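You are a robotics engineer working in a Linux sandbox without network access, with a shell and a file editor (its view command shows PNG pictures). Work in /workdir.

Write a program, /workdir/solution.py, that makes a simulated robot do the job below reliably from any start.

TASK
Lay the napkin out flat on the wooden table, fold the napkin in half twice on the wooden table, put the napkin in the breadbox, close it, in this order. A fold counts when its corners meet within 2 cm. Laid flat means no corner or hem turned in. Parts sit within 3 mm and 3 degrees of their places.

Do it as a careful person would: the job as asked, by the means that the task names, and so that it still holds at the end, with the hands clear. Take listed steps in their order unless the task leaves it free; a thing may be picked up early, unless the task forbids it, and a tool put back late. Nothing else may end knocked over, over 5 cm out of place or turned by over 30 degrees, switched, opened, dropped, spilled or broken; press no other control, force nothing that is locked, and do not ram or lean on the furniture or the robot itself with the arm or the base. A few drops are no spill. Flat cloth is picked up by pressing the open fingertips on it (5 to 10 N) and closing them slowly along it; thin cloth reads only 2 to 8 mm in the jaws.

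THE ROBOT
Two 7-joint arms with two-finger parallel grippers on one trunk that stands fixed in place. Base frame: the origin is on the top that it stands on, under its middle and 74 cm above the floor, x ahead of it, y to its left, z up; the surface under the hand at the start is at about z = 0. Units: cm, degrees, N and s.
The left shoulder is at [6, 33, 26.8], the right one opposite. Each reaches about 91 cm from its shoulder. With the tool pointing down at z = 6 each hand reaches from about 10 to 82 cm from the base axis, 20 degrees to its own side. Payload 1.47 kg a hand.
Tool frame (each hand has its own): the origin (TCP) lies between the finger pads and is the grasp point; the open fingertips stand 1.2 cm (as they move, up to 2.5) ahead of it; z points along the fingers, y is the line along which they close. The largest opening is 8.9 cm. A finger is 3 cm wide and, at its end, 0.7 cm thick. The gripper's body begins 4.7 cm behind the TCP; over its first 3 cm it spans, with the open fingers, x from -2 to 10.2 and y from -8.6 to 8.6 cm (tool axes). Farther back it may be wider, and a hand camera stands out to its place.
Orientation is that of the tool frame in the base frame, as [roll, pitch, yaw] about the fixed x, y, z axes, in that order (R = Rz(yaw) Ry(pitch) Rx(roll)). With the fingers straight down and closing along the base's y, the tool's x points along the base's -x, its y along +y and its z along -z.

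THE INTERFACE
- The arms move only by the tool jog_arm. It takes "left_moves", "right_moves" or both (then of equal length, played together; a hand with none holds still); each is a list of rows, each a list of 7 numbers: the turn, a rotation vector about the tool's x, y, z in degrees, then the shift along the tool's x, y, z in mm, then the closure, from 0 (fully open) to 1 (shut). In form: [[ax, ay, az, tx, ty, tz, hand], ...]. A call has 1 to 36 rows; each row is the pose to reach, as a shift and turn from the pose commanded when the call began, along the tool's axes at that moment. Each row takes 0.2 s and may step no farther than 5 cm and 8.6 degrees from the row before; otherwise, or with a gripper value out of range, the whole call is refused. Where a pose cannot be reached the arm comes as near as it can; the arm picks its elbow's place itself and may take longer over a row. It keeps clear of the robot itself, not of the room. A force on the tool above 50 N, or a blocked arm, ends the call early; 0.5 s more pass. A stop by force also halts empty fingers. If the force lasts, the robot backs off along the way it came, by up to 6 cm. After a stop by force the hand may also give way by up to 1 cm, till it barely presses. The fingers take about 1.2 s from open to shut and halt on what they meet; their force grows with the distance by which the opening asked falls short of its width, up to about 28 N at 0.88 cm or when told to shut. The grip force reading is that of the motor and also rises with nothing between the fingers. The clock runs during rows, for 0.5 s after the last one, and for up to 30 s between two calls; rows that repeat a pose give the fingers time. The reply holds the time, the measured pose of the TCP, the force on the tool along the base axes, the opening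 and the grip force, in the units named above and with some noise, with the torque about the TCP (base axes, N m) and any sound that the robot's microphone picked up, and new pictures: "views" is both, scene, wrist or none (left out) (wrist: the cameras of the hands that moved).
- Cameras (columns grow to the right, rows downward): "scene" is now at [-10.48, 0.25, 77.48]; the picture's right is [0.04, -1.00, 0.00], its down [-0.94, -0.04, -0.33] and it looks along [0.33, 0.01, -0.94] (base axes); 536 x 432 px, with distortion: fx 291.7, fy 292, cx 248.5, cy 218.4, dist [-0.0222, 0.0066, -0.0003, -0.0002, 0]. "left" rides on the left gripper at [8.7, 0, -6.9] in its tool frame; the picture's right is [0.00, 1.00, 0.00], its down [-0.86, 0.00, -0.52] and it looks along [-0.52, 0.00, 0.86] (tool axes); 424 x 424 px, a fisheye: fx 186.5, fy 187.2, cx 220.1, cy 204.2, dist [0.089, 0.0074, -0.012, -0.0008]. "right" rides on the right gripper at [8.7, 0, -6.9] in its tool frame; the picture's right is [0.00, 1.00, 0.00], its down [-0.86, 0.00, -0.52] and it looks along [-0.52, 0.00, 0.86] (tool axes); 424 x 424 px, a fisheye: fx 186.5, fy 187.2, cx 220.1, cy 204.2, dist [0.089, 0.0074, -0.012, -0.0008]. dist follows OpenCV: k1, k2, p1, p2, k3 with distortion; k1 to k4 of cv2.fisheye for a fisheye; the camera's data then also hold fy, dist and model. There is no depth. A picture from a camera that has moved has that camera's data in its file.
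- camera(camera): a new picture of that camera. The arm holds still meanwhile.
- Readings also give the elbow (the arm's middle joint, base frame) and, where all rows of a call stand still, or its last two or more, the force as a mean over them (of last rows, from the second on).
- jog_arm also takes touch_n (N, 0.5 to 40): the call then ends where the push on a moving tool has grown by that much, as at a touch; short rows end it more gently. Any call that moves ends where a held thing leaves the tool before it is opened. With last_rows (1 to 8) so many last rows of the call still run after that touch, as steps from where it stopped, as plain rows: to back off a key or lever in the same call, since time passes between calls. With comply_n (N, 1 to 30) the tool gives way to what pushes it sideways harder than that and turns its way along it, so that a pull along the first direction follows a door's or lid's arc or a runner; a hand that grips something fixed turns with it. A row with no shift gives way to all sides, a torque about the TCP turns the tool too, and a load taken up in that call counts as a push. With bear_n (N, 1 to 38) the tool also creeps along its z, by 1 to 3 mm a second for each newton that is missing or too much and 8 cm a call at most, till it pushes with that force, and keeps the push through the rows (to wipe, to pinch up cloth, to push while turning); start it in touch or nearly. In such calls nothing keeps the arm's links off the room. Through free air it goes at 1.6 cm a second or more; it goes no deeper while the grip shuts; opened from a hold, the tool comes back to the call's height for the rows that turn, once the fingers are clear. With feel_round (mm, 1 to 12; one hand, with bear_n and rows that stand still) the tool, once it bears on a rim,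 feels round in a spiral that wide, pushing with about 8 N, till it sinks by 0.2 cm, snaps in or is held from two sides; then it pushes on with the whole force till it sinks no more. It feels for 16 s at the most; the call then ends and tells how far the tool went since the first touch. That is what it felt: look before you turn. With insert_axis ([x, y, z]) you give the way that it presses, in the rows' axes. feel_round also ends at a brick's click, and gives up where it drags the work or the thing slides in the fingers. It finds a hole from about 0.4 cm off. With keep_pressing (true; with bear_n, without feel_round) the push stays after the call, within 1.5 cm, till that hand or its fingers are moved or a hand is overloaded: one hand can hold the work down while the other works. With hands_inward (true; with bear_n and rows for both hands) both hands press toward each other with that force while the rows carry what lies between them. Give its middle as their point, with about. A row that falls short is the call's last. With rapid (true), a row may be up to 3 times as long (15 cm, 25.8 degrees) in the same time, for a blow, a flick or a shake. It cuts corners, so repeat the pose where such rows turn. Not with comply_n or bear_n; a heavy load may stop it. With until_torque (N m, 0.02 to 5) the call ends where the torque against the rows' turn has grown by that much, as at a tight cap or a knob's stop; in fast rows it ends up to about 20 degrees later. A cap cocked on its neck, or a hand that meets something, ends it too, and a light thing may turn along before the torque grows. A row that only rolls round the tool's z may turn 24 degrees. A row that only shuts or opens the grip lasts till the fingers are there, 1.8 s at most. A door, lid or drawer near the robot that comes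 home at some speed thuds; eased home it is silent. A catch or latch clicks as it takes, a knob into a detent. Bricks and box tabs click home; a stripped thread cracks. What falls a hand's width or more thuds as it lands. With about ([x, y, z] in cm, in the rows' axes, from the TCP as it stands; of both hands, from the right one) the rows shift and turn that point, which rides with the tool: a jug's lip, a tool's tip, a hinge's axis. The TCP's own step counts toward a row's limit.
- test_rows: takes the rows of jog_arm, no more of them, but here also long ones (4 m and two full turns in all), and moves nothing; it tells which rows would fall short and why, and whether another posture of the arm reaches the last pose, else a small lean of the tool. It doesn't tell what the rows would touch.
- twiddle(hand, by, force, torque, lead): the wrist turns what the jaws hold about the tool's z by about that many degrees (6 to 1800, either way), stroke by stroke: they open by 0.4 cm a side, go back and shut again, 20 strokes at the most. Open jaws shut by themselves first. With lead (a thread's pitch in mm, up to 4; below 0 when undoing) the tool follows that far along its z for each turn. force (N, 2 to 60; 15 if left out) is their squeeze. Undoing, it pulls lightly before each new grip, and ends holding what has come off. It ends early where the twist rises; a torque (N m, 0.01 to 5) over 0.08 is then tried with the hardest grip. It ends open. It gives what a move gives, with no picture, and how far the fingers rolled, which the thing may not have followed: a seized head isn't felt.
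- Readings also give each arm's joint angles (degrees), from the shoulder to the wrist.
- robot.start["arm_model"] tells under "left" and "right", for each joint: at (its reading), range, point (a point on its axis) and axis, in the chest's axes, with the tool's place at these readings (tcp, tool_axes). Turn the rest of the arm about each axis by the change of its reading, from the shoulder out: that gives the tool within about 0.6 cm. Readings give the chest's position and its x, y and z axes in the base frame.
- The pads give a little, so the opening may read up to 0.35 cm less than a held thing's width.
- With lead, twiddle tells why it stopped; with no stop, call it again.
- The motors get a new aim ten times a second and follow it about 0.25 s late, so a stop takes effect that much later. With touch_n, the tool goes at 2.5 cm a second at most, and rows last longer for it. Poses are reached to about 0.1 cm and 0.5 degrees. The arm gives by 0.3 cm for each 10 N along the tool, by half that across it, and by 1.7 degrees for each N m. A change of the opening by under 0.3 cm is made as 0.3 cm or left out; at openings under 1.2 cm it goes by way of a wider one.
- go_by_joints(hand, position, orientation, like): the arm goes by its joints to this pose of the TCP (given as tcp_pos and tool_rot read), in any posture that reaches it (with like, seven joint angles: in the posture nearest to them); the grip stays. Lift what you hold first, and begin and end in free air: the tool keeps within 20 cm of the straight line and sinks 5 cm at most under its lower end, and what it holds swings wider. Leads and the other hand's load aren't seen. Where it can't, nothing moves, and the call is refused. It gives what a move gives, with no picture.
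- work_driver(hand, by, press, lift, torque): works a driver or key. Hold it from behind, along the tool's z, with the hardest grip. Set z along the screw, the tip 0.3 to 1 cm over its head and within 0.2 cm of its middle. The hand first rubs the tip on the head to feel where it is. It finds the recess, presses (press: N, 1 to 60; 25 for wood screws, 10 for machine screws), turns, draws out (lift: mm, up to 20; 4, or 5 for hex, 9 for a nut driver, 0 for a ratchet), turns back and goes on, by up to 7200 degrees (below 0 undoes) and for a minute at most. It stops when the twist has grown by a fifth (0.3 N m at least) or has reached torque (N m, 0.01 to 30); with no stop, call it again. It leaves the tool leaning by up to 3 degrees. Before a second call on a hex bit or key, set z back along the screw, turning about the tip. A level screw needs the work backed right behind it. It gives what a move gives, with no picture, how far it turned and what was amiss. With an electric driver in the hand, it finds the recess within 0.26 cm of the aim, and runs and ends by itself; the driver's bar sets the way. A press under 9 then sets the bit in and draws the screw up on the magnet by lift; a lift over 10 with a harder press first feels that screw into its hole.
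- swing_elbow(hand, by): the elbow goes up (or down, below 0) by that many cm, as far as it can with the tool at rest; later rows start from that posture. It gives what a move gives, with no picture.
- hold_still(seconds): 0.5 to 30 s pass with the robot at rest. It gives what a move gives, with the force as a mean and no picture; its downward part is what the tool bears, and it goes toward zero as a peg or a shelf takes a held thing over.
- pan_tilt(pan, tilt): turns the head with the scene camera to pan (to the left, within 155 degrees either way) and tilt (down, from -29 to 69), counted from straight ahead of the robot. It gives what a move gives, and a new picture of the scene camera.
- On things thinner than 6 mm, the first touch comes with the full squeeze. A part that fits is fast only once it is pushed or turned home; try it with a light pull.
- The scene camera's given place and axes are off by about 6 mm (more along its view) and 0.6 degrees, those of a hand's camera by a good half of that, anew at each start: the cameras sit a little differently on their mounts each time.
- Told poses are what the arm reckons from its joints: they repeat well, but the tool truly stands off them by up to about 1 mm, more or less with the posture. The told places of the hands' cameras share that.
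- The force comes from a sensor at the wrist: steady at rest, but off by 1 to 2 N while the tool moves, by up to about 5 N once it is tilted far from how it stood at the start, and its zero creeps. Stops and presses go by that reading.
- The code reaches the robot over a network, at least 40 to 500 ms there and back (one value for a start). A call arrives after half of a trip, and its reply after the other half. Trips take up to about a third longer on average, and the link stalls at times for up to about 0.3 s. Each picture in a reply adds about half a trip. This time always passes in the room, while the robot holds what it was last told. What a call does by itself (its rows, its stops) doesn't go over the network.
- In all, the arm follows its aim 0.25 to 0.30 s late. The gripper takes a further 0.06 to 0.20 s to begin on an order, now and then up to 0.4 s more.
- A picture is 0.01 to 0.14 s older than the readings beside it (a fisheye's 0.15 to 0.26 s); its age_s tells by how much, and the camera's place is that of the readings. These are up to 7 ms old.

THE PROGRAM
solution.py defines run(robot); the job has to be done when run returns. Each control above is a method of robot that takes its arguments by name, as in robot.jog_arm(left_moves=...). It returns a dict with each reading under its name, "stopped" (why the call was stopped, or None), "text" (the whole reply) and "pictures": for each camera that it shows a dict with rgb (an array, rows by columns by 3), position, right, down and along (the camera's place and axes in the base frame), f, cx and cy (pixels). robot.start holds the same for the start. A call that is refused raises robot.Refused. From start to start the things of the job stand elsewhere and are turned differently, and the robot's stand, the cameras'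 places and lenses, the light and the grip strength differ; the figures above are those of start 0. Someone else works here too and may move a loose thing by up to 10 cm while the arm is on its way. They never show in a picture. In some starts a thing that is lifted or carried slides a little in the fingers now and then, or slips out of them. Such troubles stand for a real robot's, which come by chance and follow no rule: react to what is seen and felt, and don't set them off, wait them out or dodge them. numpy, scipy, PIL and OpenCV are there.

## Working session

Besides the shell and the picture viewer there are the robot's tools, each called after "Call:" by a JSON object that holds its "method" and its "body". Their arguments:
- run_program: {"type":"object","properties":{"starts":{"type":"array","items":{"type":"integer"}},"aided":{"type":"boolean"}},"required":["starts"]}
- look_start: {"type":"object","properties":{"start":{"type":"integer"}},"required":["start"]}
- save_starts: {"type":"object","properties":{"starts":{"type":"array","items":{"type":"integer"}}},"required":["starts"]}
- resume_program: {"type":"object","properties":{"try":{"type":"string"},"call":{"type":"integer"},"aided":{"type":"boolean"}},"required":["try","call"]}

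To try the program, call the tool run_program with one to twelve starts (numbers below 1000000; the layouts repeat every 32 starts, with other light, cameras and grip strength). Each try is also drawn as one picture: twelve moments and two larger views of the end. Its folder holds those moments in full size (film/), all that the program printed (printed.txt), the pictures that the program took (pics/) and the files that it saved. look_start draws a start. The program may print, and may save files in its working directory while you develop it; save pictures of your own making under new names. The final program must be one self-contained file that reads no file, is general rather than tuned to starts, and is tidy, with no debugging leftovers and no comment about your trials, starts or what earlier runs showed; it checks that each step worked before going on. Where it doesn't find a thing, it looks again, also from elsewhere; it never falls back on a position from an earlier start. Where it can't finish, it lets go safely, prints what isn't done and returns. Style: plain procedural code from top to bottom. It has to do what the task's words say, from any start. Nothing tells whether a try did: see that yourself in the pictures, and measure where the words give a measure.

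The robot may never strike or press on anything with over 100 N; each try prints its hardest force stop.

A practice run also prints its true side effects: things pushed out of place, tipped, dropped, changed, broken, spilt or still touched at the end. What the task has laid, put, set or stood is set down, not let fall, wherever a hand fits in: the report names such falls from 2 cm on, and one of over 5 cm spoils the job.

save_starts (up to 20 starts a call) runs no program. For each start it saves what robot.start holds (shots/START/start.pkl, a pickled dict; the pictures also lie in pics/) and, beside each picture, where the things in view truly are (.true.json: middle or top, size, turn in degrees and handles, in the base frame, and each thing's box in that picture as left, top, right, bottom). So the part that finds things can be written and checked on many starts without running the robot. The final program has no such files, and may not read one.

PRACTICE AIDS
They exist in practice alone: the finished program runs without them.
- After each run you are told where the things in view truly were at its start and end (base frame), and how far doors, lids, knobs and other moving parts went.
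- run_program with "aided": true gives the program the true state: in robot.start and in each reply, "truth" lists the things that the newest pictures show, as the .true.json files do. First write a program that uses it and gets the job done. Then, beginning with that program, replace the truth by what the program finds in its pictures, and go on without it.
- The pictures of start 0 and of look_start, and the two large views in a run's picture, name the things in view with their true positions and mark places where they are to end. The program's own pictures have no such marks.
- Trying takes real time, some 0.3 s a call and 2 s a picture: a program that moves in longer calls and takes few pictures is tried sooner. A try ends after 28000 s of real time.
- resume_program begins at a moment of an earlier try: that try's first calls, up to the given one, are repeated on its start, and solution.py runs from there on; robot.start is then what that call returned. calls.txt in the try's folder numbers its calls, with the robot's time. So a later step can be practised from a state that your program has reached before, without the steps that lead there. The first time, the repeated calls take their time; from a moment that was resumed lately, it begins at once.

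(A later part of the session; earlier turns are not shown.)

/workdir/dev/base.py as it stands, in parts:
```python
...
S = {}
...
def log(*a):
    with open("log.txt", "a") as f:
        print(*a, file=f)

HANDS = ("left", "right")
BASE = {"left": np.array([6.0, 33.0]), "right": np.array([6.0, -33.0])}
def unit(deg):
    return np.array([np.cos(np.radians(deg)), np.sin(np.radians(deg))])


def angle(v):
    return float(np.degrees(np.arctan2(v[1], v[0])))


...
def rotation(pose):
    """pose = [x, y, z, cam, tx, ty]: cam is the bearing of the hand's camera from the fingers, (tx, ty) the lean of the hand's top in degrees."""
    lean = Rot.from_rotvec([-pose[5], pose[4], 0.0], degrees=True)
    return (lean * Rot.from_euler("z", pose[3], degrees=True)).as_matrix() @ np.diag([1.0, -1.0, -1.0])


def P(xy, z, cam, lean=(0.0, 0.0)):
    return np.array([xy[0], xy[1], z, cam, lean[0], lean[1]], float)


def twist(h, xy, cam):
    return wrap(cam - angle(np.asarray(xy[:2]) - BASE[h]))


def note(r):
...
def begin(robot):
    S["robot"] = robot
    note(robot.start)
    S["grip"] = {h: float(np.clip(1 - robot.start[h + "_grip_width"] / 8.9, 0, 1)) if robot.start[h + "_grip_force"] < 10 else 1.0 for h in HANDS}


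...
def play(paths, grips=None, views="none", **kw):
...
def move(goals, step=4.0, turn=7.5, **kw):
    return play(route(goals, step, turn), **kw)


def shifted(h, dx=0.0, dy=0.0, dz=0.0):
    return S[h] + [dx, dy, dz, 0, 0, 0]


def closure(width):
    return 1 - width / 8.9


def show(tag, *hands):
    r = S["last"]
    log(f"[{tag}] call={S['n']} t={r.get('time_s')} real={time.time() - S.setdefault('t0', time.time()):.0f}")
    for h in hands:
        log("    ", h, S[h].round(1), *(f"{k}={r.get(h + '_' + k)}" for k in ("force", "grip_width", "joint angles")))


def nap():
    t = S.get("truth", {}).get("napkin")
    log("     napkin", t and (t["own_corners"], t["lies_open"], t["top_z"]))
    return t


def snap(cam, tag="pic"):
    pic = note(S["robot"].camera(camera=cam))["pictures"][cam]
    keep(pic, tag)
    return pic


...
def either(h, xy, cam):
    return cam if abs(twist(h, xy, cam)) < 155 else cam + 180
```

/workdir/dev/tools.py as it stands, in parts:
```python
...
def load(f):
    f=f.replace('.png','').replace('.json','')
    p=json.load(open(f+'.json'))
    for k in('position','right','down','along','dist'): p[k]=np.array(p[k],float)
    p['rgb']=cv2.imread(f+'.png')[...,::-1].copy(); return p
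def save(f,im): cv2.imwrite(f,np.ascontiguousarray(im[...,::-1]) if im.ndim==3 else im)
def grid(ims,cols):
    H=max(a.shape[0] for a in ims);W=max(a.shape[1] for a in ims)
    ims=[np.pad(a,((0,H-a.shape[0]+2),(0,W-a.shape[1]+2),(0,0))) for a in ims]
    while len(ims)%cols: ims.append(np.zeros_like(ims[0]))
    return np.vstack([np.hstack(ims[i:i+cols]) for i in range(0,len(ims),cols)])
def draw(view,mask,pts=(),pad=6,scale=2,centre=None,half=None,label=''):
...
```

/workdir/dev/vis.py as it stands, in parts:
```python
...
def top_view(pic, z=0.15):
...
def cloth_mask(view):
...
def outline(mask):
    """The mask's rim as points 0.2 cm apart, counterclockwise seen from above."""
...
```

Call:
{"method": "run_program", "body": {"starts": [0,1,2,3,5,8,17,18], "aided": true}}

```text
start 0: the program ran to its end; ended at 133 s after 40 calls; force stops 0; side effects: none; picture: runs/006_start0/film.png
truly, at the start (base frame, cm): napkin middle [7.6, 58.5, 1.8], its own corners [[5.6, 62.8, 0.1], [13.8, 66.0, 1.2], [14.9, 55.0, 0.4], [-1.5, 51.3, 0.1]], 27% lying open; wooden table top [15.3, 16.0, 0.0], turned -90.0 degrees; breadbox inside top [38.3, -14.0, 0.6], turned 90.0 degrees; breadbox lid middle [39.3, 58.0, 2.1], turned 90.0 degrees; breadbox middle [38.3, -14.0, 2.5], turned 90.0 degrees
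truly, at the end (base frame, cm): napkin middle [46.8, 12.8, 1.2], its own corners [[51.0, 33.9, 0.1], [49.0, 4.3, 1.5], [43.3, 1.5, 0.1], [55.6, 11.2, -0.2]], 27% lying open; wooden table top [15.3, 16.0, 0.0], turned -90.0 degrees; breadbox inside top [38.3, -14.0, 0.6], turned 90.0 degrees; breadbox lid middle [39.3, 58.0, 2.1], turned 90.0 degrees

start 1: the program ran to its end; ended at 125 s after 41 calls; force stops 0; side effects: none; picture: runs/006_start1/film.png
truly, at the start (base frame, cm): napkin middle [13.9, 54.2, 1.9], its own corners [[11.4, 57.4, 0.1], [19.8, 62.3, 1.0], [26.4, 51.9, 0.1], [7.9, 45.8, 0.1]], 25% lying open; wooden table top [20.3, 16.0, 0.0], turned -90.0 degrees; breadbox inside top [43.3, -14.0, 0.6], turned 90.0 degrees; breadbox lid middle [46.6, 62.4, 2.1], turned 98.0 degrees; breadbox middle [43.3, -14.0, 2.5], turned 90.0 degrees
truly, at the end (base frame, cm): napkin middle [53.3, 13.4, 0.7], its own corners [[56.0, 36.8, 0.6], [63.4, 5.0, -1.9], [47.8, 18.4, 0.1], [62.0, 3.4, -0.9]], 34% lying open; wooden table top [20.3, 16.0, 0.0], turned -90.0 degrees; breadbox inside top [43.3, -14.0, 0.6], turned 90.0 degrees; breadbox lid middle [46.6, 62.4, 2.1], turned 98.0 degrees; breadbox middle [43.3, -14.0, 2.5], turned 90.0 degrees

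start 2: the program ran to its end; ended at 129 s after 41 calls; force stops 0; side effects: none; picture: runs/006_start2/film.png
truly, at the start (base frame, cm): napkin middle [9.6, 59.9, 1.8], its own corners [[7.3, 63.0, 0.1], [13.0, 69.6, 0.6], [18.0, 53.9, 0.1], [1.7, 50.0, 0.1]], 24% lying open; wooden table top [15.3, 16.0, 0.0], turned -90.0 degrees; breadbox inside top [38.3, -14.0, 0.6], turned 90.0 degrees; breadbox lid middle [39.3, 58.0, 2.1], turned 90.0 degrees; breadbox middle [38.3, -14.0, 2.5], turned 90.0 degrees
truly, at the end (base frame, cm): napkin middle [47.3, 12.3, 1.4], its own corners [[52.9, 34.5, 0.4], [47.5, 7.0, 0.1], [49.0, -0.2, 0.1], [44.3, 8.9, 0.1]], 24% lying open; wooden table top [15.3, 16.0, 0.0], turned -90.0 degrees; breadbox inside top [38.3, -14.0, 0.6], turned 90.0 degrees; breadbox lid middle [39.3, 58.0, 2.1], turned 90.0 degrees

start 3: the program ran to its end; ended at 126 s after 40 calls; force stops 0; side effects: none; picture: runs/006_start3/film.png
truly, at the start (base frame, cm): napkin middle [9.7, 67.7, 1.9], its own corners [[7.1, 70.8, 0.1], [20.3, 73.8, 0.7], [14.6, 58.2, 0.1], [3.7, 59.4, 0.1]], 24% lying open; wooden table top [15.3, 21.0, 0.0], turned -90.0 degrees; breadbox inside top [38.3, -9.0, 0.6], turned 90.0 degrees; breadbox lid middle [39.3, 63.0, 2.1], turned 90.0 degrees; breadbox middle [38.3, -9.0, 2.5], turned 90.0 degrees
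truly, at the end (base frame, cm): napkin middle [47.0, 12.8, 1.5], its own corners [[56.5, 23.0, -3.3], [48.7, 5.1, 4.4], [32.9, 5.8, 0.7], [50.3, 4.9, 3.5]], 19% lying open; wooden table top [15.3, 21.0, 0.0], turned -90.0 degrees; breadbox inside top [38.3, -9.0, 0.6], turned 90.0 degrees; breadbox lid middle [39.3, 63.0, 2.1], turned 90.0 degrees; breadbox middle [38.3, -9.0, 2.5], turned 90.0 degrees

start 5: the program ran to its end; ended at 122 s after 41 calls; force stops 0; side effects: none; picture: runs/006_start5/film.png
truly, at the start (base frame, cm): napkin middle [9.7, 52.8, 1.9], its own corners [[7.3, 55.7, 0.1], [13.7, 60.5, 0.5], [23.7, 47.2, 0.1], [2.5, 43.6, 0.1]], 29% lying open; wooden table top [15.3, 11.0, 0.0], turned -90.0 degrees; breadbox inside top [38.3, -19.0, 0.6], turned 90.0 degrees; breadbox lid middle [41.5, 59.4, 2.1], turned 0.0 degrees; breadbox middle [38.3, -19.0, 2.5], turned 90.0 degrees
truly, at the end (base frame, cm): napkin middle [34.4, 19.1, 0.4], its own corners [[15.6, 5.5, 0.5], [22.8, 29.9, 0.1], [52.9, 33.1, 0.1], [48.4, 1.0, 0.4]], 81% lying open; wooden table top [15.3, 11.0, 0.0], turned -90.0 degrees; breadbox inside top [38.3, -19.0, 0.6], turned 90.0 degrees; breadbox lid middle [41.5, 59.4, 2.1], turned 0.0 degrees; breadbox middle [38.3, -19.0, 2.5], turned 90.0 degrees

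start 8: the program ran to its end; ended at 127 s after 40 calls; force stops 0; side effects: none; picture: runs/006_start8/film.png
truly, at the start (base frame, cm): napkin middle [15.6, 60.9, 1.7], its own corners [[13.1, 63.4, 0.1], [19.9, 69.5, 0.8], [25.3, 55.9, 0.1], [6.4, 52.1, 0.1]], 29% lying open; wooden table top [20.3, 21.0, 0.0], turned -90.0 degrees; breadbox inside top [43.3, -9.0, 0.6], turned 90.0 degrees; breadbox lid middle [44.3, 63.0, 2.1], turned 90.0 degrees; breadbox middle [43.3, -9.0, 2.5], turned 90.0 degrees
truly, at the end (base frame, cm): napkin middle [40.3, 28.0, 0.2], its own corners [[59.0, 42.4, 0.5], [55.5, 11.7, 1.6], [22.1, 12.7, 0.1], [26.5, 43.2, 0.1]], 90% lying open; wooden table top [20.3, 21.0, 0.0], turned -90.0 degrees; breadbox inside top [43.3, -9.0, 0.6], turned 90.0 degrees; breadbox lid middle [44.3, 63.0, 2.1], turned 90.0 degrees; breadbox middle [43.3, -9.0, 2.5], turned 90.0 degrees

start 17: the program ran to its end; ended at 131 s after 40 calls; force stops 0; side effects: none; picture: runs/006_start17/film.png
truly, at the start (base frame, cm): napkin middle [15.2, 62.5, 1.7], its own corners [[12.2, 64.9, 0.6], [14.7, 71.1, 1.9], [27.1, 61.2, 0.1], [9.8, 50.0, 0.1]], 33% lying open; wooden table top [20.3, 21.0, 0.0], turned -90.0 degrees; breadbox inside top [43.3, -9.0, 0.6], turned 90.0 degrees; breadbox lid middle [44.3, 63.0, 2.1], turned 90.0 degrees; breadbox middle [43.3, -9.0, 2.5], turned 90.0 degrees
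truly, at the end (base frame, cm): napkin middle [53.4, 14.3, 1.4], its own corners [[61.0, 25.8, -2.3], [55.2, 12.0, 2.2], [50.7, 3.4, 0.1], [56.5, 8.5, 0.1]], 21% lying open; wooden table top [20.3, 21.0, 0.0], turned -90.0 degrees; breadbox inside top [43.3, -9.0, 0.6], turned 90.0 degrees; breadbox lid middle [44.3, 63.0, 2.1], turned 90.0 degrees; breadbox middle [43.3, -9.0, 2.5], turned 90.0 degrees

start 18: the program ran to its end; ended at 116 s after 41 calls; force stops 0; side effects: none; picture: runs/006_start18/film.png
truly, at the start (base frame, cm): napkin middle [18.7, 63.4, 1.8], its own corners [[16.2, 66.3, 0.1], [23.5, 71.9, 0.6], [27.0, 60.1, 0.1], [12.8, 53.8, 0.1]], 20% lying open; wooden table top [20.3, 21.0, 0.0], turned -90.0 degrees; breadbox inside top [43.3, -9.0, 0.6], turned 90.0 degrees; breadbox lid middle [45.9, 60.3, 2.1], turned 90.0 degrees; breadbox middle [43.3, -9.0, 2.5], turned 90.0 degrees
truly, at the end (base frame, cm): napkin middle [41.5, 27.9, 0.4], its own corners [[25.5, 10.7, 0.1], [26.8, 44.3, 0.5], [58.5, 43.5, 0.5], [50.5, 16.9, 0.1]], 81% lying open; wooden table top [20.3, 21.0, 0.0], turned -90.0 degrees; breadbox inside top [43.3, -9.0, 0.6], turned 90.0 degrees; breadbox lid middle [45.9, 60.3, 2.1], turned 90.0 degrees; breadbox middle [43.3, -9.0, 2.5], turned 90.0 degrees
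```

```bash
cd /workdir/runs; ls; cat 006_start0/log.txt | cut -c1-260
```

```text
002_start1
004_start1
005_start0
005_start17
005_start5
005_start8
006_start0
006_start1
006_start17
006_start18
006_start2
006_start3
006_start5
006_start8
     napkin ([[5.6, 62.8, 0.1], [13.8, 66.0, 1.2], [14.9, 55.0, 0.4], [-1.5, 51.3, 0.1]], 0.27, 5.7)
[pinch] call=5 t=13.6 real=-0
     left [17.5 57.   2.8 -9.3  0.  -0.4] force=[0.0, -1.3, 9.9] grip_width=0.76 joint angles=[-11.8, -20.0, -63.9, 167.9, -42.5, 27.2, -44.6]
[hang] call=8 t=24.6 real=72
     left [40.   3.  51.9 90.2 -3.8  3.2] force=[-0.6, 0.5, -0.5] grip_width=0.31 joint angles=[0.7, 4.1, 44.4, 64.9, -3.5, 107.1, 133.9]
     napkin ([[42.4, -3.5, 12.1], [36.5, 6.6, 24.8], [40.0, 1.5, 47.2], [46.8, 5.0, 22.0]], 0.1, 51.1)
[laid1] call=12 t=35.0 real=116
     napkin ([[49.6, 10.6, 0.1], [38.8, 31.6, 0.1], [40.0, 47.2, 1.4], [44.8, 27.0, 0.0]], 0.32, 4.2)
[pinch] call=15 t=51.1 real=162
     left [ 49.1  12.9   2.6 -84.7  -0.2   0.3] force=[-0.3, -0.2, 3.6] grip_width=0.25 joint angles=[0.5, 22.7, 23.9, 127.3, -16.5, 32.6, -47.9]
[hang] call=17 t=59.1 real=205
     left [40.2  3.1 51.8 90.2 -3.3  3.4] force=[-0.3, 0.8, -0.5] grip_width=0.25 joint angles=[16.7, 4.0, 26.5, 64.2, -1.6, 107.5, 132.7]
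     napkin ([[40.3, 3.7, 50.1], [38.0, -0.4, 19.4], [41.1, -5.0, 8.5], [37.7, 3.2, 23.7]], 0.09, 50.9)
[laid2] call=20 t=68.3 real=253
     left [40.2 48.   6.1 90.  -0.1  0. ] force=[-0.2, 0.1, -0.4] grip_width=0.25 joint angles=[-11.0, 0.2, -12.7, 148.7, 0.2, 31.0, 66.2]
     right [ 40.1  16.   19.9 -90.1   0.3   0.3] force=[-0.1, 0.0, -0.1] grip_width=8.88 joint angles=[28.6, 30.4, 34.7, 86.0, -17.7, 69.7, 156.0]
     napkin ([[40.1, 49.0, 5.1], [37.8, 21.0, 0.0], [41.9, 2.9, 0.6], [35.2, 25.8, 0.1]], 0.34, 5.2)
[pinch] call=23 t=81.9 real=309
     right [46.2 10.7  2.7 -0.2 -0.3 -0.3] force=[-0.6, 0.4, 3.5] grip_width=0.2 joint angles=[14.0, 47.4, 41.0, 95.6, -38.2, 51.4, 70.6]
gap 37.71332390548465
[up] call=24 t=86.3 real=357
     left [34.  36.8 35.9 90.  -0.1  0. ] force=[0.0, -0.4, -0.3] grip_width=0.25 joint angles=[-7.4, -37.6, -0.3, 128.2, -0.1, 89.3, 82.4]
     right [ 34.    0.9  35.8 -90.    0.   -0.1] force=[-0.1, 0.4, -0.3] grip_width=0.2 joint angles=[0.2, -10.7, 45.0, 103.4, 7.7, 84.2, 133.9]
     napkin ([[34.0, 37.9, 35.1], [36.1, 12.0, 15.3], [34.5, -2.9, 27.4], [31.9, 21.6, 10.2]], 0.15, 35.1)
[taut] call=26 t=90.0 real=409
     left [34.  42.7 36.  90.  -0.1  0.1] force=[-0.2, -2.7, -0.3] grip_width=0.25 joint angles=[-9.9, -35.2, -6.3, 126.5, -3.5, 88.5, 75.0]
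     right [ 34.    1.1  35.9 -89.9   0.   -0.3] force=[-0.1, 2.7, -0.3] grip_width=0.2 joint angles=[0.3, -10.6, 45.2, 103.3, 7.7, 84.1, 134.1]
     napkin ([[33.9, 43.6, 34.5], [35.1, 16.7, 18.0], [35.5, -2.2, 26.9], [32.1, 23.5, 12.9]], 0.13, 35.0)
[laid3] call=30 t=103.8 real=529
     left [50.9 41.6  6.  90.  -0.1  0. ] force=[-0.2, 0.1, -0.7] grip_width=0.25 joint angles=[-7.5, 13.5, -3.3, 131.1, 1.4, 35.4, 78.1]
     right [ 35.9  16.2  21.9 180.1  -0.2  -0.1] force=[0.0, 0.0, -0.2] grip_width=4.0 joint angles=[4.6, 53.2, 84.3, 88.0, -53.2, 86.5, -90.6]
     napkin ([[50.9, 42.7, 4.8], [44.2, 15.1, 0.2], [50.2, -0.4, 0.1], [37.6, 23.3, 0.1]], 0.39, 5.0)
[pinch] call=33 t=115.8 real=625
     right [ 37.6  17.8   2.6 192.4   0.2  -0.1] force=[-0.2, 0.5, 2.9] grip_width=0.0 joint angles=[9.3, 69.8, 70.9, 90.9, -68.7, 71.8, -99.0]
[taut] call=36 t=123.9 real=704
     left [51.3  1.1 38.   0.2  0.2  0. ] force=[-0.1, 0.1, -0.8] grip_width=0.25 joint angles=[20.7, 19.0, 19.6, 68.5, -6.1, 93.7, 39.1]
     right [ 15.2   1.2  37.8 180.    0.1   0.3] force=[0.1, 0.1, -0.1] grip_width=0.0 joint angles=[-26.9, 45.7, 132.4, 112.0, -32.4, 101.0, -71.1]
     napkin ([[52.4, 1.1, 37.1], [47.7, 2.8, 5.9], [43.5, 1.0, 0.1], [47.9, 2.3, 10.0]], 0.07, 37.1)
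   SHORT left 7.252654686388978 [51.3 36.   3.  -0.   0.   0. ] [51.6 30.   7.  -0.3 -0.2  0.1] ["right hand out of reach, approached as far as the arm can: row 16 (row 16: the arm would meet the robot's body; short by 2.8 cm and 2.0 degrees)", "left joints al
   SHORT right 9.81593092885234 [ 15.7  36.    3.3 180.    0.  -25. ] [ 15.8  27.9   8.9 180.1   0.  -23.1] ["right hand out of reach, approached as far as the arm can: row 16 (row 16: the arm would meet the robot's body; short by 2.8 cm and 2.0 degrees)", "le
[down] call=37 t=128.8 real=766
     left [51.6 30.   7.  -0.3 -0.2  0.1] force=[-0.2, 0.2, -0.5] grip_width=0.25 joint angles=[2.5, 12.0, 1.3, 131.1, -0.3, 36.8, 3.8]
     right [ 15.8  27.9   8.9 180.1   0.  -23.1] force=[-0.1, -0.2, -0.1] grip_width=0.0 joint angles=[22.1, 53.6, 66.6, 108.7, -72.7, 40.1, -56.2]
     napkin ([[52.7, 30.0, 6.1], [49.1, 4.3, 1.5], [43.3, 1.5, 0.1], [55.6, 11.2, -0.2]], 0.24, 6.1)
   stopped: stopped in row 3 (left hand): the arm was blocked (arm near the other arm); the commanded pose is now the measured one
[flat] call=40 t=132.4 real=785
     left [51.8 30.  10.5 -0.2 -0.9  0.2] force=[0.4, 0.0, -0.2] grip_width=2.97 joint angles=[24.4, 8.2, -20.9, 129.9, 4.6, 41.5, 0.1]
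     right [ 15.8  26.6  12.4 180.   -0.1 -23.8] force=[-0.9, 0.1, 0.9] grip_width=3.0 joint angles=[17.0, 49.6, 71.6, 112.3, -69.1, 41.0, -57.5]
     napkin ([[51.0, 33.9, 0.1], [49.0, 4.3, 1.5], [43.3, 1.5, 0.1], [55.6, 11.2, -0.2]], 0.27, 4.3)
```

```bash
cd /workdir; cat > dev/stages.py <<'EOF'
exec(open('/workdir/dev/tools.py').read())
import sys
# stages.py out tags(comma) half scale runs...
out,tags,half,scale=sys.argv[1],sys.argv[2].split(','),float(sys.argv[3]),float(sys.argv[4])
ims=[]
for r in sys.argv[5:]:
    for tag in tags:
        fs=sorted(glob.glob(f'{r}/k*_{tag}.pkl'))
        if not fs: ims.append(np.zeros((10,10,3),np.uint8)); continue
        d=pickle.load(open(fs[-1],'rb'))
        v=top_view(d['pic']); m=cloth_mask(v)
        t=(d['truth'] or {}).get('napkin')
        pts=[(k[:2],str(i),(0,0,255)) for i,k in enumerate(t['own_corners'])] if t else []
        o=outline(m)
        c=np.mean([k[:2] for k in t['own_corners']],0) if t else ((o.max(0)+o.min(0))/2 if len(o) else None)
        ims.append(draw(v,m,pts,centre=c,half=half,scale=scale,label=r.split('_')[-1]+' '+tag))
save(out,grid(ims,len(tags)*(2 if len(tags)<=3 else 1)))
EOF
python3 dev/stages.py pics/a.png laid1,laid2,laid3 25 1.35 runs/006_start{0,1,2,3,5,8,17,18}; for s in 1 2 3 5 8 17 18; do echo == $s; grep -E -A2 "pinch|hang|stopped" runs/006_start$s/log.txt | grep -E "napkin|stopped|grip_w" | sed -e 's/.*grip_width=\([0-9.]*\).*/w\1/' -e 's/ *napkin//' | tr '\n' ' ' | cut -c1-420; echo; done
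```

```text
== 1
w0.24 w0.24  ([[42.9, -6.2, 8.5], [35.1, 1.6, 21.6], [40.2, 5.6, 50.3], [44.8, -0.2, 21.8]], 0.09, 51.6) w0.2 w0.2  ([[40.1, 5.5, 50.3], [41.7, -0.2, 20.1], [41.8, -3.3, 5.9], [44.8, 3.1, 19.4]], 0.09, 50.4) w0.2 w0.03    stopped: stopped in row 15 (right hand): the arm was blocked (upper arm on something outside); the commanded pose is now the measured one w2.99 

== 2
w0.32 w0.28  ([[41.7, -6.2, 10.6], [36.4, -1.0, 26.4], [40.0, 5.5, 48.1], [43.4, -1.9, 23.2]], 0.07, 51.6) w0.24 w0.24  ([[40.0, 4.6, 50.8], [35.1, 1.5, 24.2], [40.1, -5.9, 10.1], [33.2, -0.7, 22.2]], 0.08, 52.0) w0.63 w0.0    stopped: stopped in row 3 (left hand): the arm was blocked (arm near the other arm); the commanded pose is now the measured one w2.97 

== 3
w0.76 w0.3  ([[39.4, 1.2, 10.9], [37.3, 6.9, 22.8], [40.9, 8.1, 47.8], [35.8, 10.3, 24.5]], 0.08, 51.1) w0.23 w0.23  ([[40.2, 8.8, 48.1], [44.5, 2.6, 21.1], [35.8, 4.6, 7.2], [44.0, 2.2, 19.3]], 0.06, 51.0) w0.0 w0.34    stopped: stopped in row 11 (left hand): the arm was blocked (arm near the other arm); the commanded pose is now the measured one w0.23 

== 5
w0.84 w0.2  ([[38.7, -2.2, 44.1], [40.8, -6.7, 23.5], [36.4, -7.9, 17.8], [37.7, -4.5, 32.9]], 0.09, 53.7) w0.2 w0.2  ([[45.7, -4.9, 6.8], [37.9, -0.5, 21.4], [40.1, 0.1, 49.8], [38.8, -8.7, 20.8]], 0.1, 51.0) w0.2 w0.24 

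== 8
w0.64 w0.28  ([[37.0, 4.1, 8.3], [40.5, 8.7, 18.7], [40.0, 8.5, 49.3], [41.2, 14.7, 23.2]], 0.09, 51.2) w0.2 w0.2  ([[40.0, 10.7, 49.1], [45.1, 4.0, 20.4], [35.0, 6.1, 6.7], [44.0, 5.4, 18.4]], 0.06, 50.1) w0.24 w0.2 

== 17
w0.28 w0.25  ([[41.8, 4.4, 10.2], [36.0, 7.1, 21.7], [39.8, 7.5, 48.8], [43.5, 8.2, 24.6]], 0.08, 50.9) w0.33 w0.33  ([[40.8, 8.6, 49.2], [43.4, 0.6, 25.9], [39.0, -0.4, 9.4], [42.0, 6.5, 21.0]], 0.07, 51.3) w0.2 w0.05    stopped: stopped in row 11 (left hand): the arm was blocked (arm near the other arm); the commanded pose is now the measured one w0.33 

== 18
w0.36 w0.33  ([[37.7, 5.8, 46.8], [43.1, 1.7, 39.5], [43.0, 2.0, 20.9], [34.1, 5.4, 31.6]], 0.1, 52.2) w0.23 w0.23  ([[38.6, 2.4, 6.0], [30.8, 4.6, 22.0], [40.0, 10.2, 50.3], [36.0, 5.5, 22.3]], 0.08, 50.3) w0.2 w0.63 
```

View /workdir/pics/a.png

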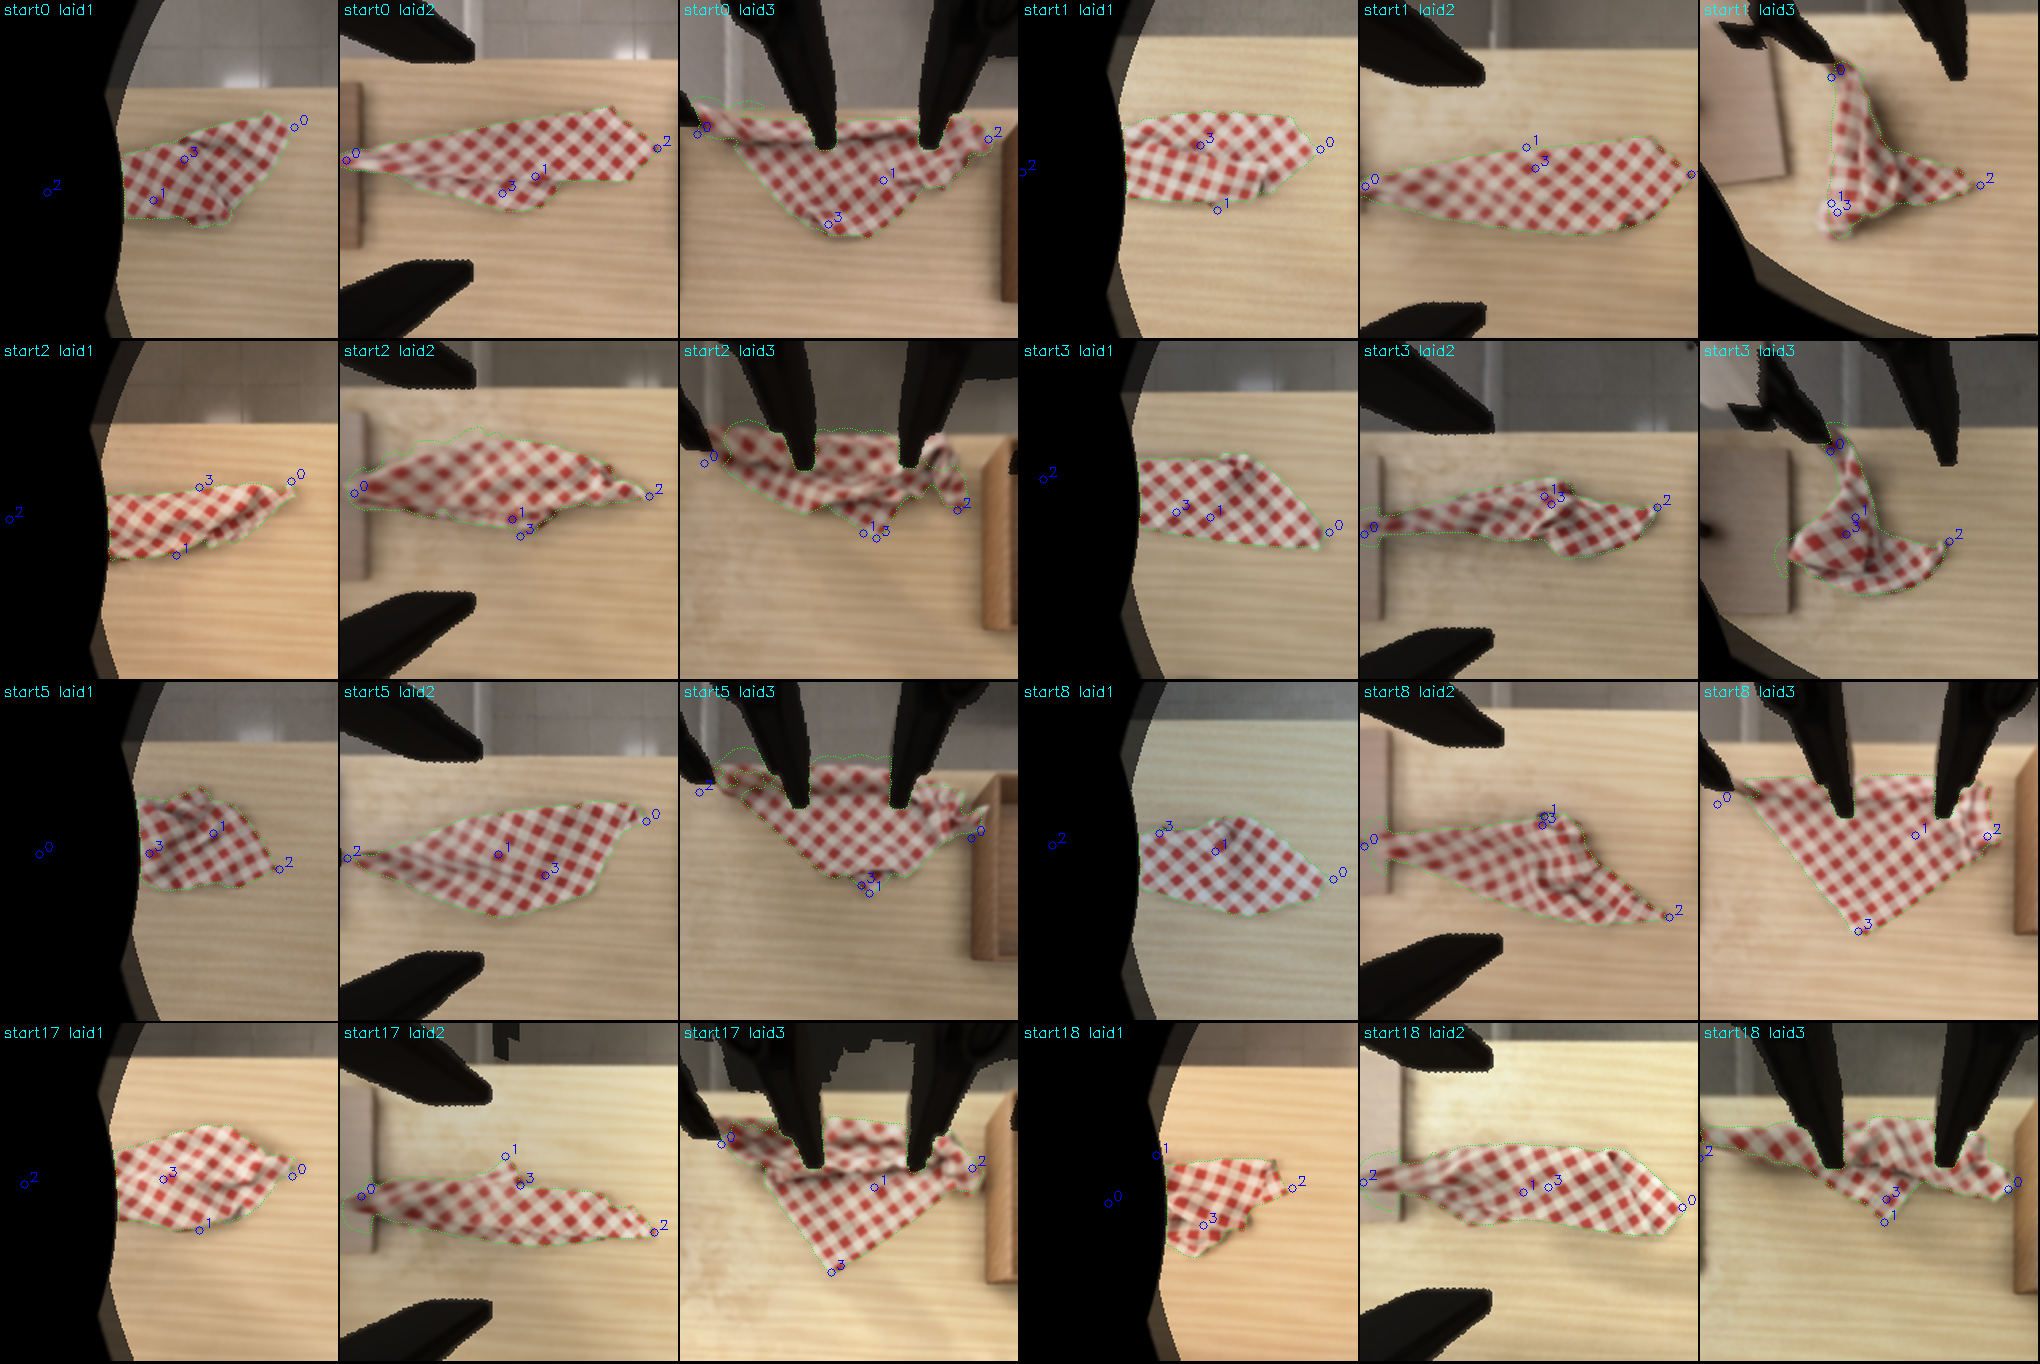

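```bash
cd /workdir; python3 dev/stages.py pics/a.png flat 24 2.5 runs/006_start{5,8,18,0}; grep -B3 -A4 stopped runs/006_start1/log.txt | cut -c1-220; grep -h SHORT runs/006_start{1,5,8,18}/log.txt | cut -c1-230;  grep -h -A2 "\[down" runs/006_start{5,8,18}/log.txt | cut -c1-200
```

```text
     left [56.4 32.   5.7 -0.2 -0.1 -0.1] force=[-0.1, 0.0, -0.1] grip_width=0.2 joint angles=[-8.1, 21.2, 9.5, 120.5, -5.7, 38.7, 5.0]
     right [ 20.7  30.2   7.  179.7  -0.1 -25.1] force=[0.6, 0.0, 0.0] grip_width=0.03 joint angles=[18.4, 68.8, 72.8, 101.5, -84.8, 47.5, -59.3]
     napkin ([[59.1, 32.0, 4.1], [63.5, 5.0, -1.8], [47.8, 18.5, 0.1], [62.0, 3.4, -0.9]], 0.32, 4.1)
   stopped: stopped in row 15 (right hand): the arm was blocked (upper arm on something outside); the commanded pose is now the measured one
[flat] call=41 t=125.0 real=725
     left [38.6 18.4 27.5 -0.2 -0.1 -0.1] force=[0.3, -0.2, -0.2] grip_width=2.99 joint angles=[15.2, -23.5, 7.7, 131.9, 3.1, 71.5, 21.1]
     right [ 30.3 -13.4  25.2  94.   -0.2  -1.3] force=[0.1, 0.0, 0.0] grip_width=3.04 joint angles=[-69.6, 61.6, 130.1, 139.3, -42.3, 89.2, -13.5]
     napkin ([[56.0, 36.8, 0.6], [63.4, 5.0, -1.9], [47.8, 18.4, 0.1], [62.0, 3.4, -0.9]], 0.34, 3.2)
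   SHORT left 4.796561268242072 [56.3 36.   3.  -0.   0.   0. ] [56.4 32.   5.7 -0.2 -0.1 -0.1] ["right hand out of reach, approached as far as the arm can: row 17 (row 17: the arm would meet the robot's body; short by 2.2 cm and 
   SHORT right 6.869919941309361 [ 20.7  36.    3.3 180.    0.  -25. ] [ 20.7  30.2   7.  179.7  -0.1 -25.1] ["right hand out of reach, approached as far as the arm can: row 17 (row 17: the arm would meet the robot's body; short b
[down] call=38 t=117.0 real=785
     left [51.5 31.1  3.   0.2 -0.3  0.3] force=[-3.1, -0.2, 1.6] grip_width=0.2 joint angles=[-11.9, 17.9, 13.8, 132.0, -7.6, 30.6, 8.0]
     right [ 22.   30.9   3.3 179.9  -0.2 -24.5] force=[3.2, -0.3, 0.6] grip_width=0.2 joint angles=[-85.3, -42.2, 160.0, 100.9, 51.2, 21.0, -143.1]
--
[down] call=37 t=120.6 real=664
     left [56.4 41.1  3.  -0.  -0.   0.1] force=[-1.2, -0.2, 0.0] grip_width=0.2 joint angles=[-11.4, 25.2, 2.3, 119.3, -1.4, 35.6, -8.2]
     right [ 27.3  40.9   3.2 180.1  -0.1 -24.7] force=[1.2, 0.3, 0.1] grip_width=0.2 joint angles=[41.2, 78.0, 61.1, 62.3, -68.5, 46.7, -82.0]
--
[down] call=38 t=110.3 real=741
     left [56.4 41.1  3.   0.1 -0.3  0.1] force=[-2.2, -0.2, 0.2] grip_width=0.23 joint angles=[-14.9, 25.2, 5.8, 119.5, -4.0, 35.2, -6.3]
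     right [ 27.9  40.9   3.2 179.9  -0.  -24.5] force=[2.1, 0.3, 0.2] grip_width=0.23 joint angles=[44.1, 74.2, 52.5, 61.6, -57.9, 42.9, -85.5]
```

View /workdir/pics/a.png

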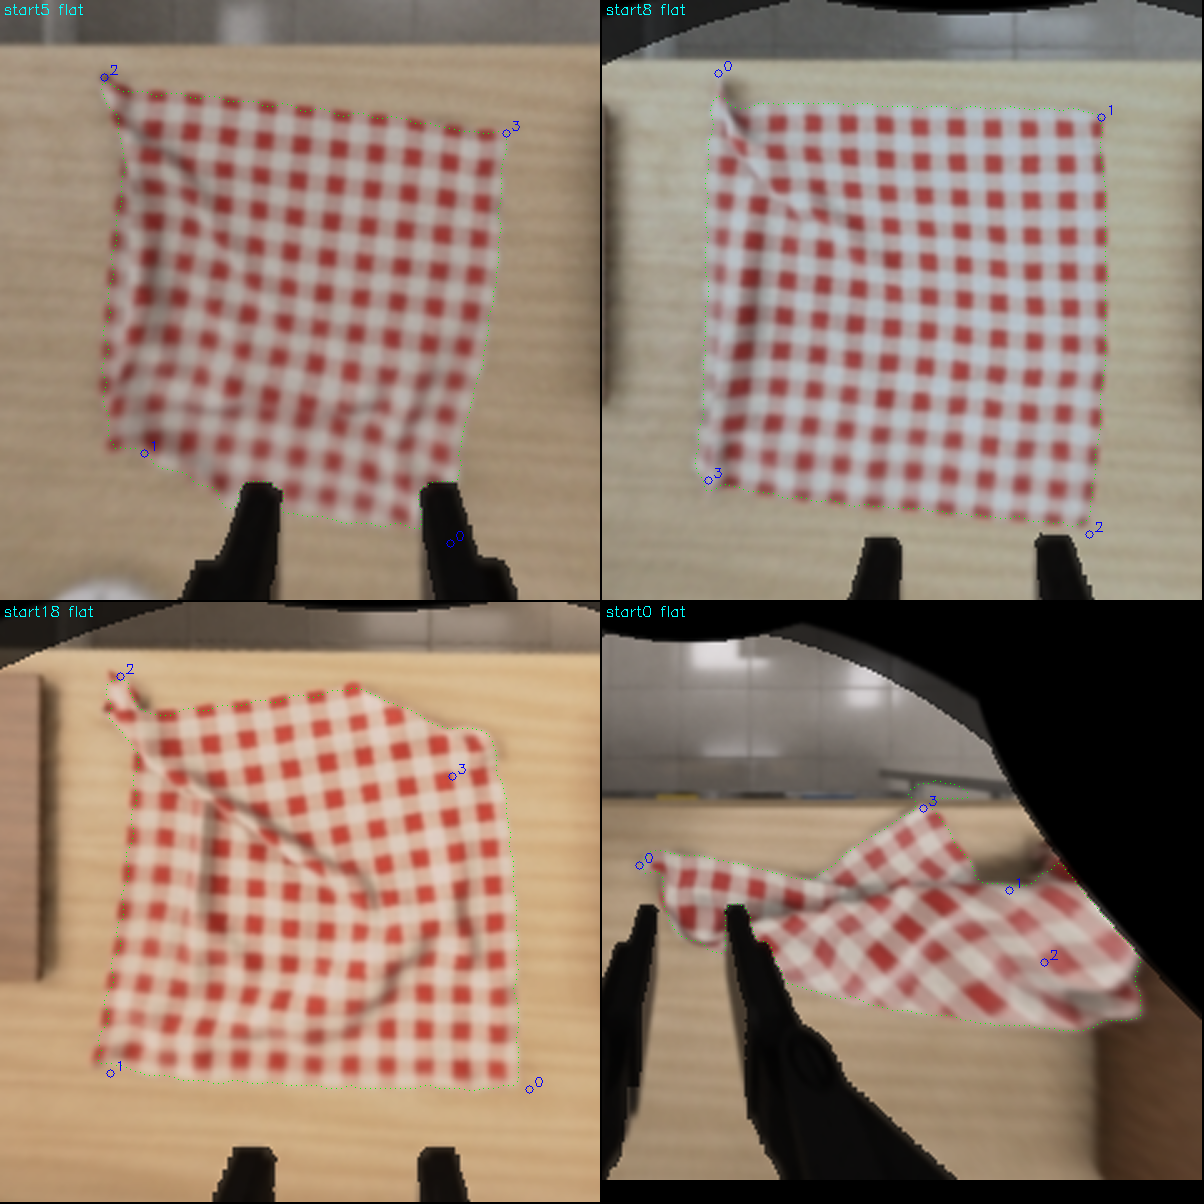

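```bash
cd /workdir/dev; cat >> base.py <<'EOF'


def posture(h, pose):
    """Joint angles near the pose with the elbow straight up."""
    out = pose[:2] - BASE[h]
    r = np.linalg.norm(out)
    t = -pose[4:] @ out / r
    c, s = unit(t)
    wr, wz = r - 24.7 * s - 7.6 * c, pose[2] + 24.7 * c - 7.6 * s - 26.8
    d = np.clip(np.hypot(wr, wz), 14, 64.5)
    j4 = 202.9 - np.degrees(np.arccos((29.8**2 + 35.1**2 - d * d) / (2 * 29.8 * 35.1)))
    j2 = np.degrees(np.arctan2(wr, wz) - np.arccos((29.8**2 + d * d - 35.1**2) / (2 * 29.8 * d))) - 10.2
    side = -1 if h == "left" else 1
    return [float(a) for a in (side * angle(out), j2, 0, j4, 0, 180 - j4 - j2 + t, -side * twist(h, pose, pose[3]))]


def swing(h, pose):
    try:
        r = note(S["robot"].go_by_joints(hand=h, position=[float(a) for a in pose[:3]], orientation=[float(a) for a in Rot.from_matrix(rotation(pose)).as_euler("xyz", degrees=True)], like=posture(h, pose)))
        if r["stopped"]:
            log("   swing stopped", r["stopped"])
    except S["robot"].Refused as e:
        log("   swing refused", h, pose.round(1), e)
        move({h: pose})
EOF
cat > e4.py <<'EOF'
def corners():
    return np.array(S["truth"]["napkin"]["own_corners"])


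def trial(h, k, tag, inset, cam_off, width, other_pose):
    ks = corners()[:, :2]
    d = angle(ks[k] - ks.mean(0))
    xy = ks[k] - unit(d) * inset
    cam = either(h, xy, d + cam_off)
    swing(h, P(xy, 9, cam))
    move({h: P(xy, 3.5, cam)}, grips={h: closure(width)})
    move({h: shifted(h, dz=-2)}, step=1, touch_n=5)
    show(tag + " touch", h)
    snap(h, tag + "a")
    z = S[h][2]
    play({h: [shifted(h, dz=-0.25)] * 4}, grips={h: np.linspace(closure(width), 1, 4)})
    snap(h, tag + "b")
    show(tag + " shut", h); nap()
    move({h: P(xy - unit(d) * 2, 10, cam)})
    o = "left" if h == "right" else "right"
    snap(h, tag + "c")
    show(tag + " up", h); nap()
    move({h: [P(xy + unit(d) * 0.5, z + 0.3, cam)]}, step=2)
    play({h: [S[h]]}, grips={h: closure(width)})
    move({h: shifted(h, dz=9)})
    snap(h, tag + "d")
    show(tag + " off", h); nap()


def run(robot):
    begin(robot)
    show("begin", *HANDS); nap()
    swing("right", P([30, -10], 22, -60)); show("sw", "right")
    if robot.start["left_tcp_pos"][1] > 0 and corners()[0][0] > 50:
        trial("right", 2, "A", 3.0, 90, 3.0, None)
        swing("right", P([30, -10], 22, -60))
        trial("left", 1, "B", 3.2, 0, 2.5, None)
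    else:
        trial("right", 0, "A", 2.0, 90, 4.0, None)
        trial("right", 0, "B", 3.0, 45, 2.5, None)
    move({"right": P([30, -10], 22, 60)}); show("jog", "right")
    note(robot.swing_elbow(hand="right", by=20)); show("elbow", "right")
EOF
cat base.py vis.py e4.py > ../solution.py
```

```text
(no output)
```

Call:
{"method": "resume_program", "body": {"try": "006_start8", "call": 40, "aided": true}}

```text
start 8: the program ran to its end; ended at 171 s after 28 calls; force stops 0; side effects: none; picture: runs/007_start8/film.png
truly, at the start (base frame, cm): napkin middle [15.6, 60.9, 1.7], its own corners [[13.1, 63.4, 0.1], [19.9, 69.5, 0.8], [25.3, 55.9, 0.1], [6.4, 52.1, 0.1]], 29% lying open; wooden table top [20.3, 21.0, 0.0], turned -90.0 degrees; breadbox inside top [43.3, -9.0, 0.6], turned 90.0 degrees; breadbox lid middle [44.3, 63.0, 2.1], turned 90.0 degrees; breadbox middle [43.3, -9.0, 2.5], turned 90.0 degrees
truly, at the end (base frame, cm): napkin middle [40.6, 27.5, 0.2], its own corners [[59.2, 43.4, 0.2], [52.8, 13.2, 0.1], [23.2, 12.0, 0.1], [26.5, 43.3, 0.1]], 92% lying open; wooden table top [20.3, 21.0, 0.0], turned -90.0 degrees; breadbox inside top [43.3, -9.0, 0.6], turned 90.0 degrees; breadbox lid middle [44.3, 63.0, 2.1], turned 90.0 degrees; breadbox middle [43.3, -9.0, 2.5], turned 90.0 degrees
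```

Call:
{"method": "resume_program", "body": {"try": "006_start18", "call": 41, "aided": true}}

```text
start 18: the program ran to its end; ended at 154 s after 27 calls; force stops 0; side effects: none; picture: runs/008_start18/film.png
truly, at the start (base frame, cm): napkin middle [18.7, 63.4, 1.8], its own corners [[16.2, 66.3, 0.1], [23.5, 71.9, 0.6], [27.0, 60.1, 0.1], [12.8, 53.8, 0.1]], 20% lying open; wooden table top [20.3, 21.0, 0.0], turned -90.0 degrees; breadbox inside top [43.3, -9.0, 0.6], turned 90.0 degrees; breadbox lid middle [45.9, 60.3, 2.1], turned 90.0 degrees; breadbox middle [43.3, -9.0, 2.5], turned 90.0 degrees
truly, at the end (base frame, cm): napkin middle [40.4, 26.5, 0.3], its own corners [[25.1, 8.6, 0.2], [25.6, 42.0, 0.3], [57.2, 43.4, 0.6], [49.7, 16.8, 0.1]], 81% lying open; wooden table top [20.3, 21.0, 0.0], turned -90.0 degrees; breadbox inside top [43.3, -9.0, 0.6], turned 90.0 degrees; breadbox lid middle [45.9, 60.3, 2.1], turned 90.0 degrees; breadbox middle [43.3, -9.0, 2.5], turned 90.0 degrees
```

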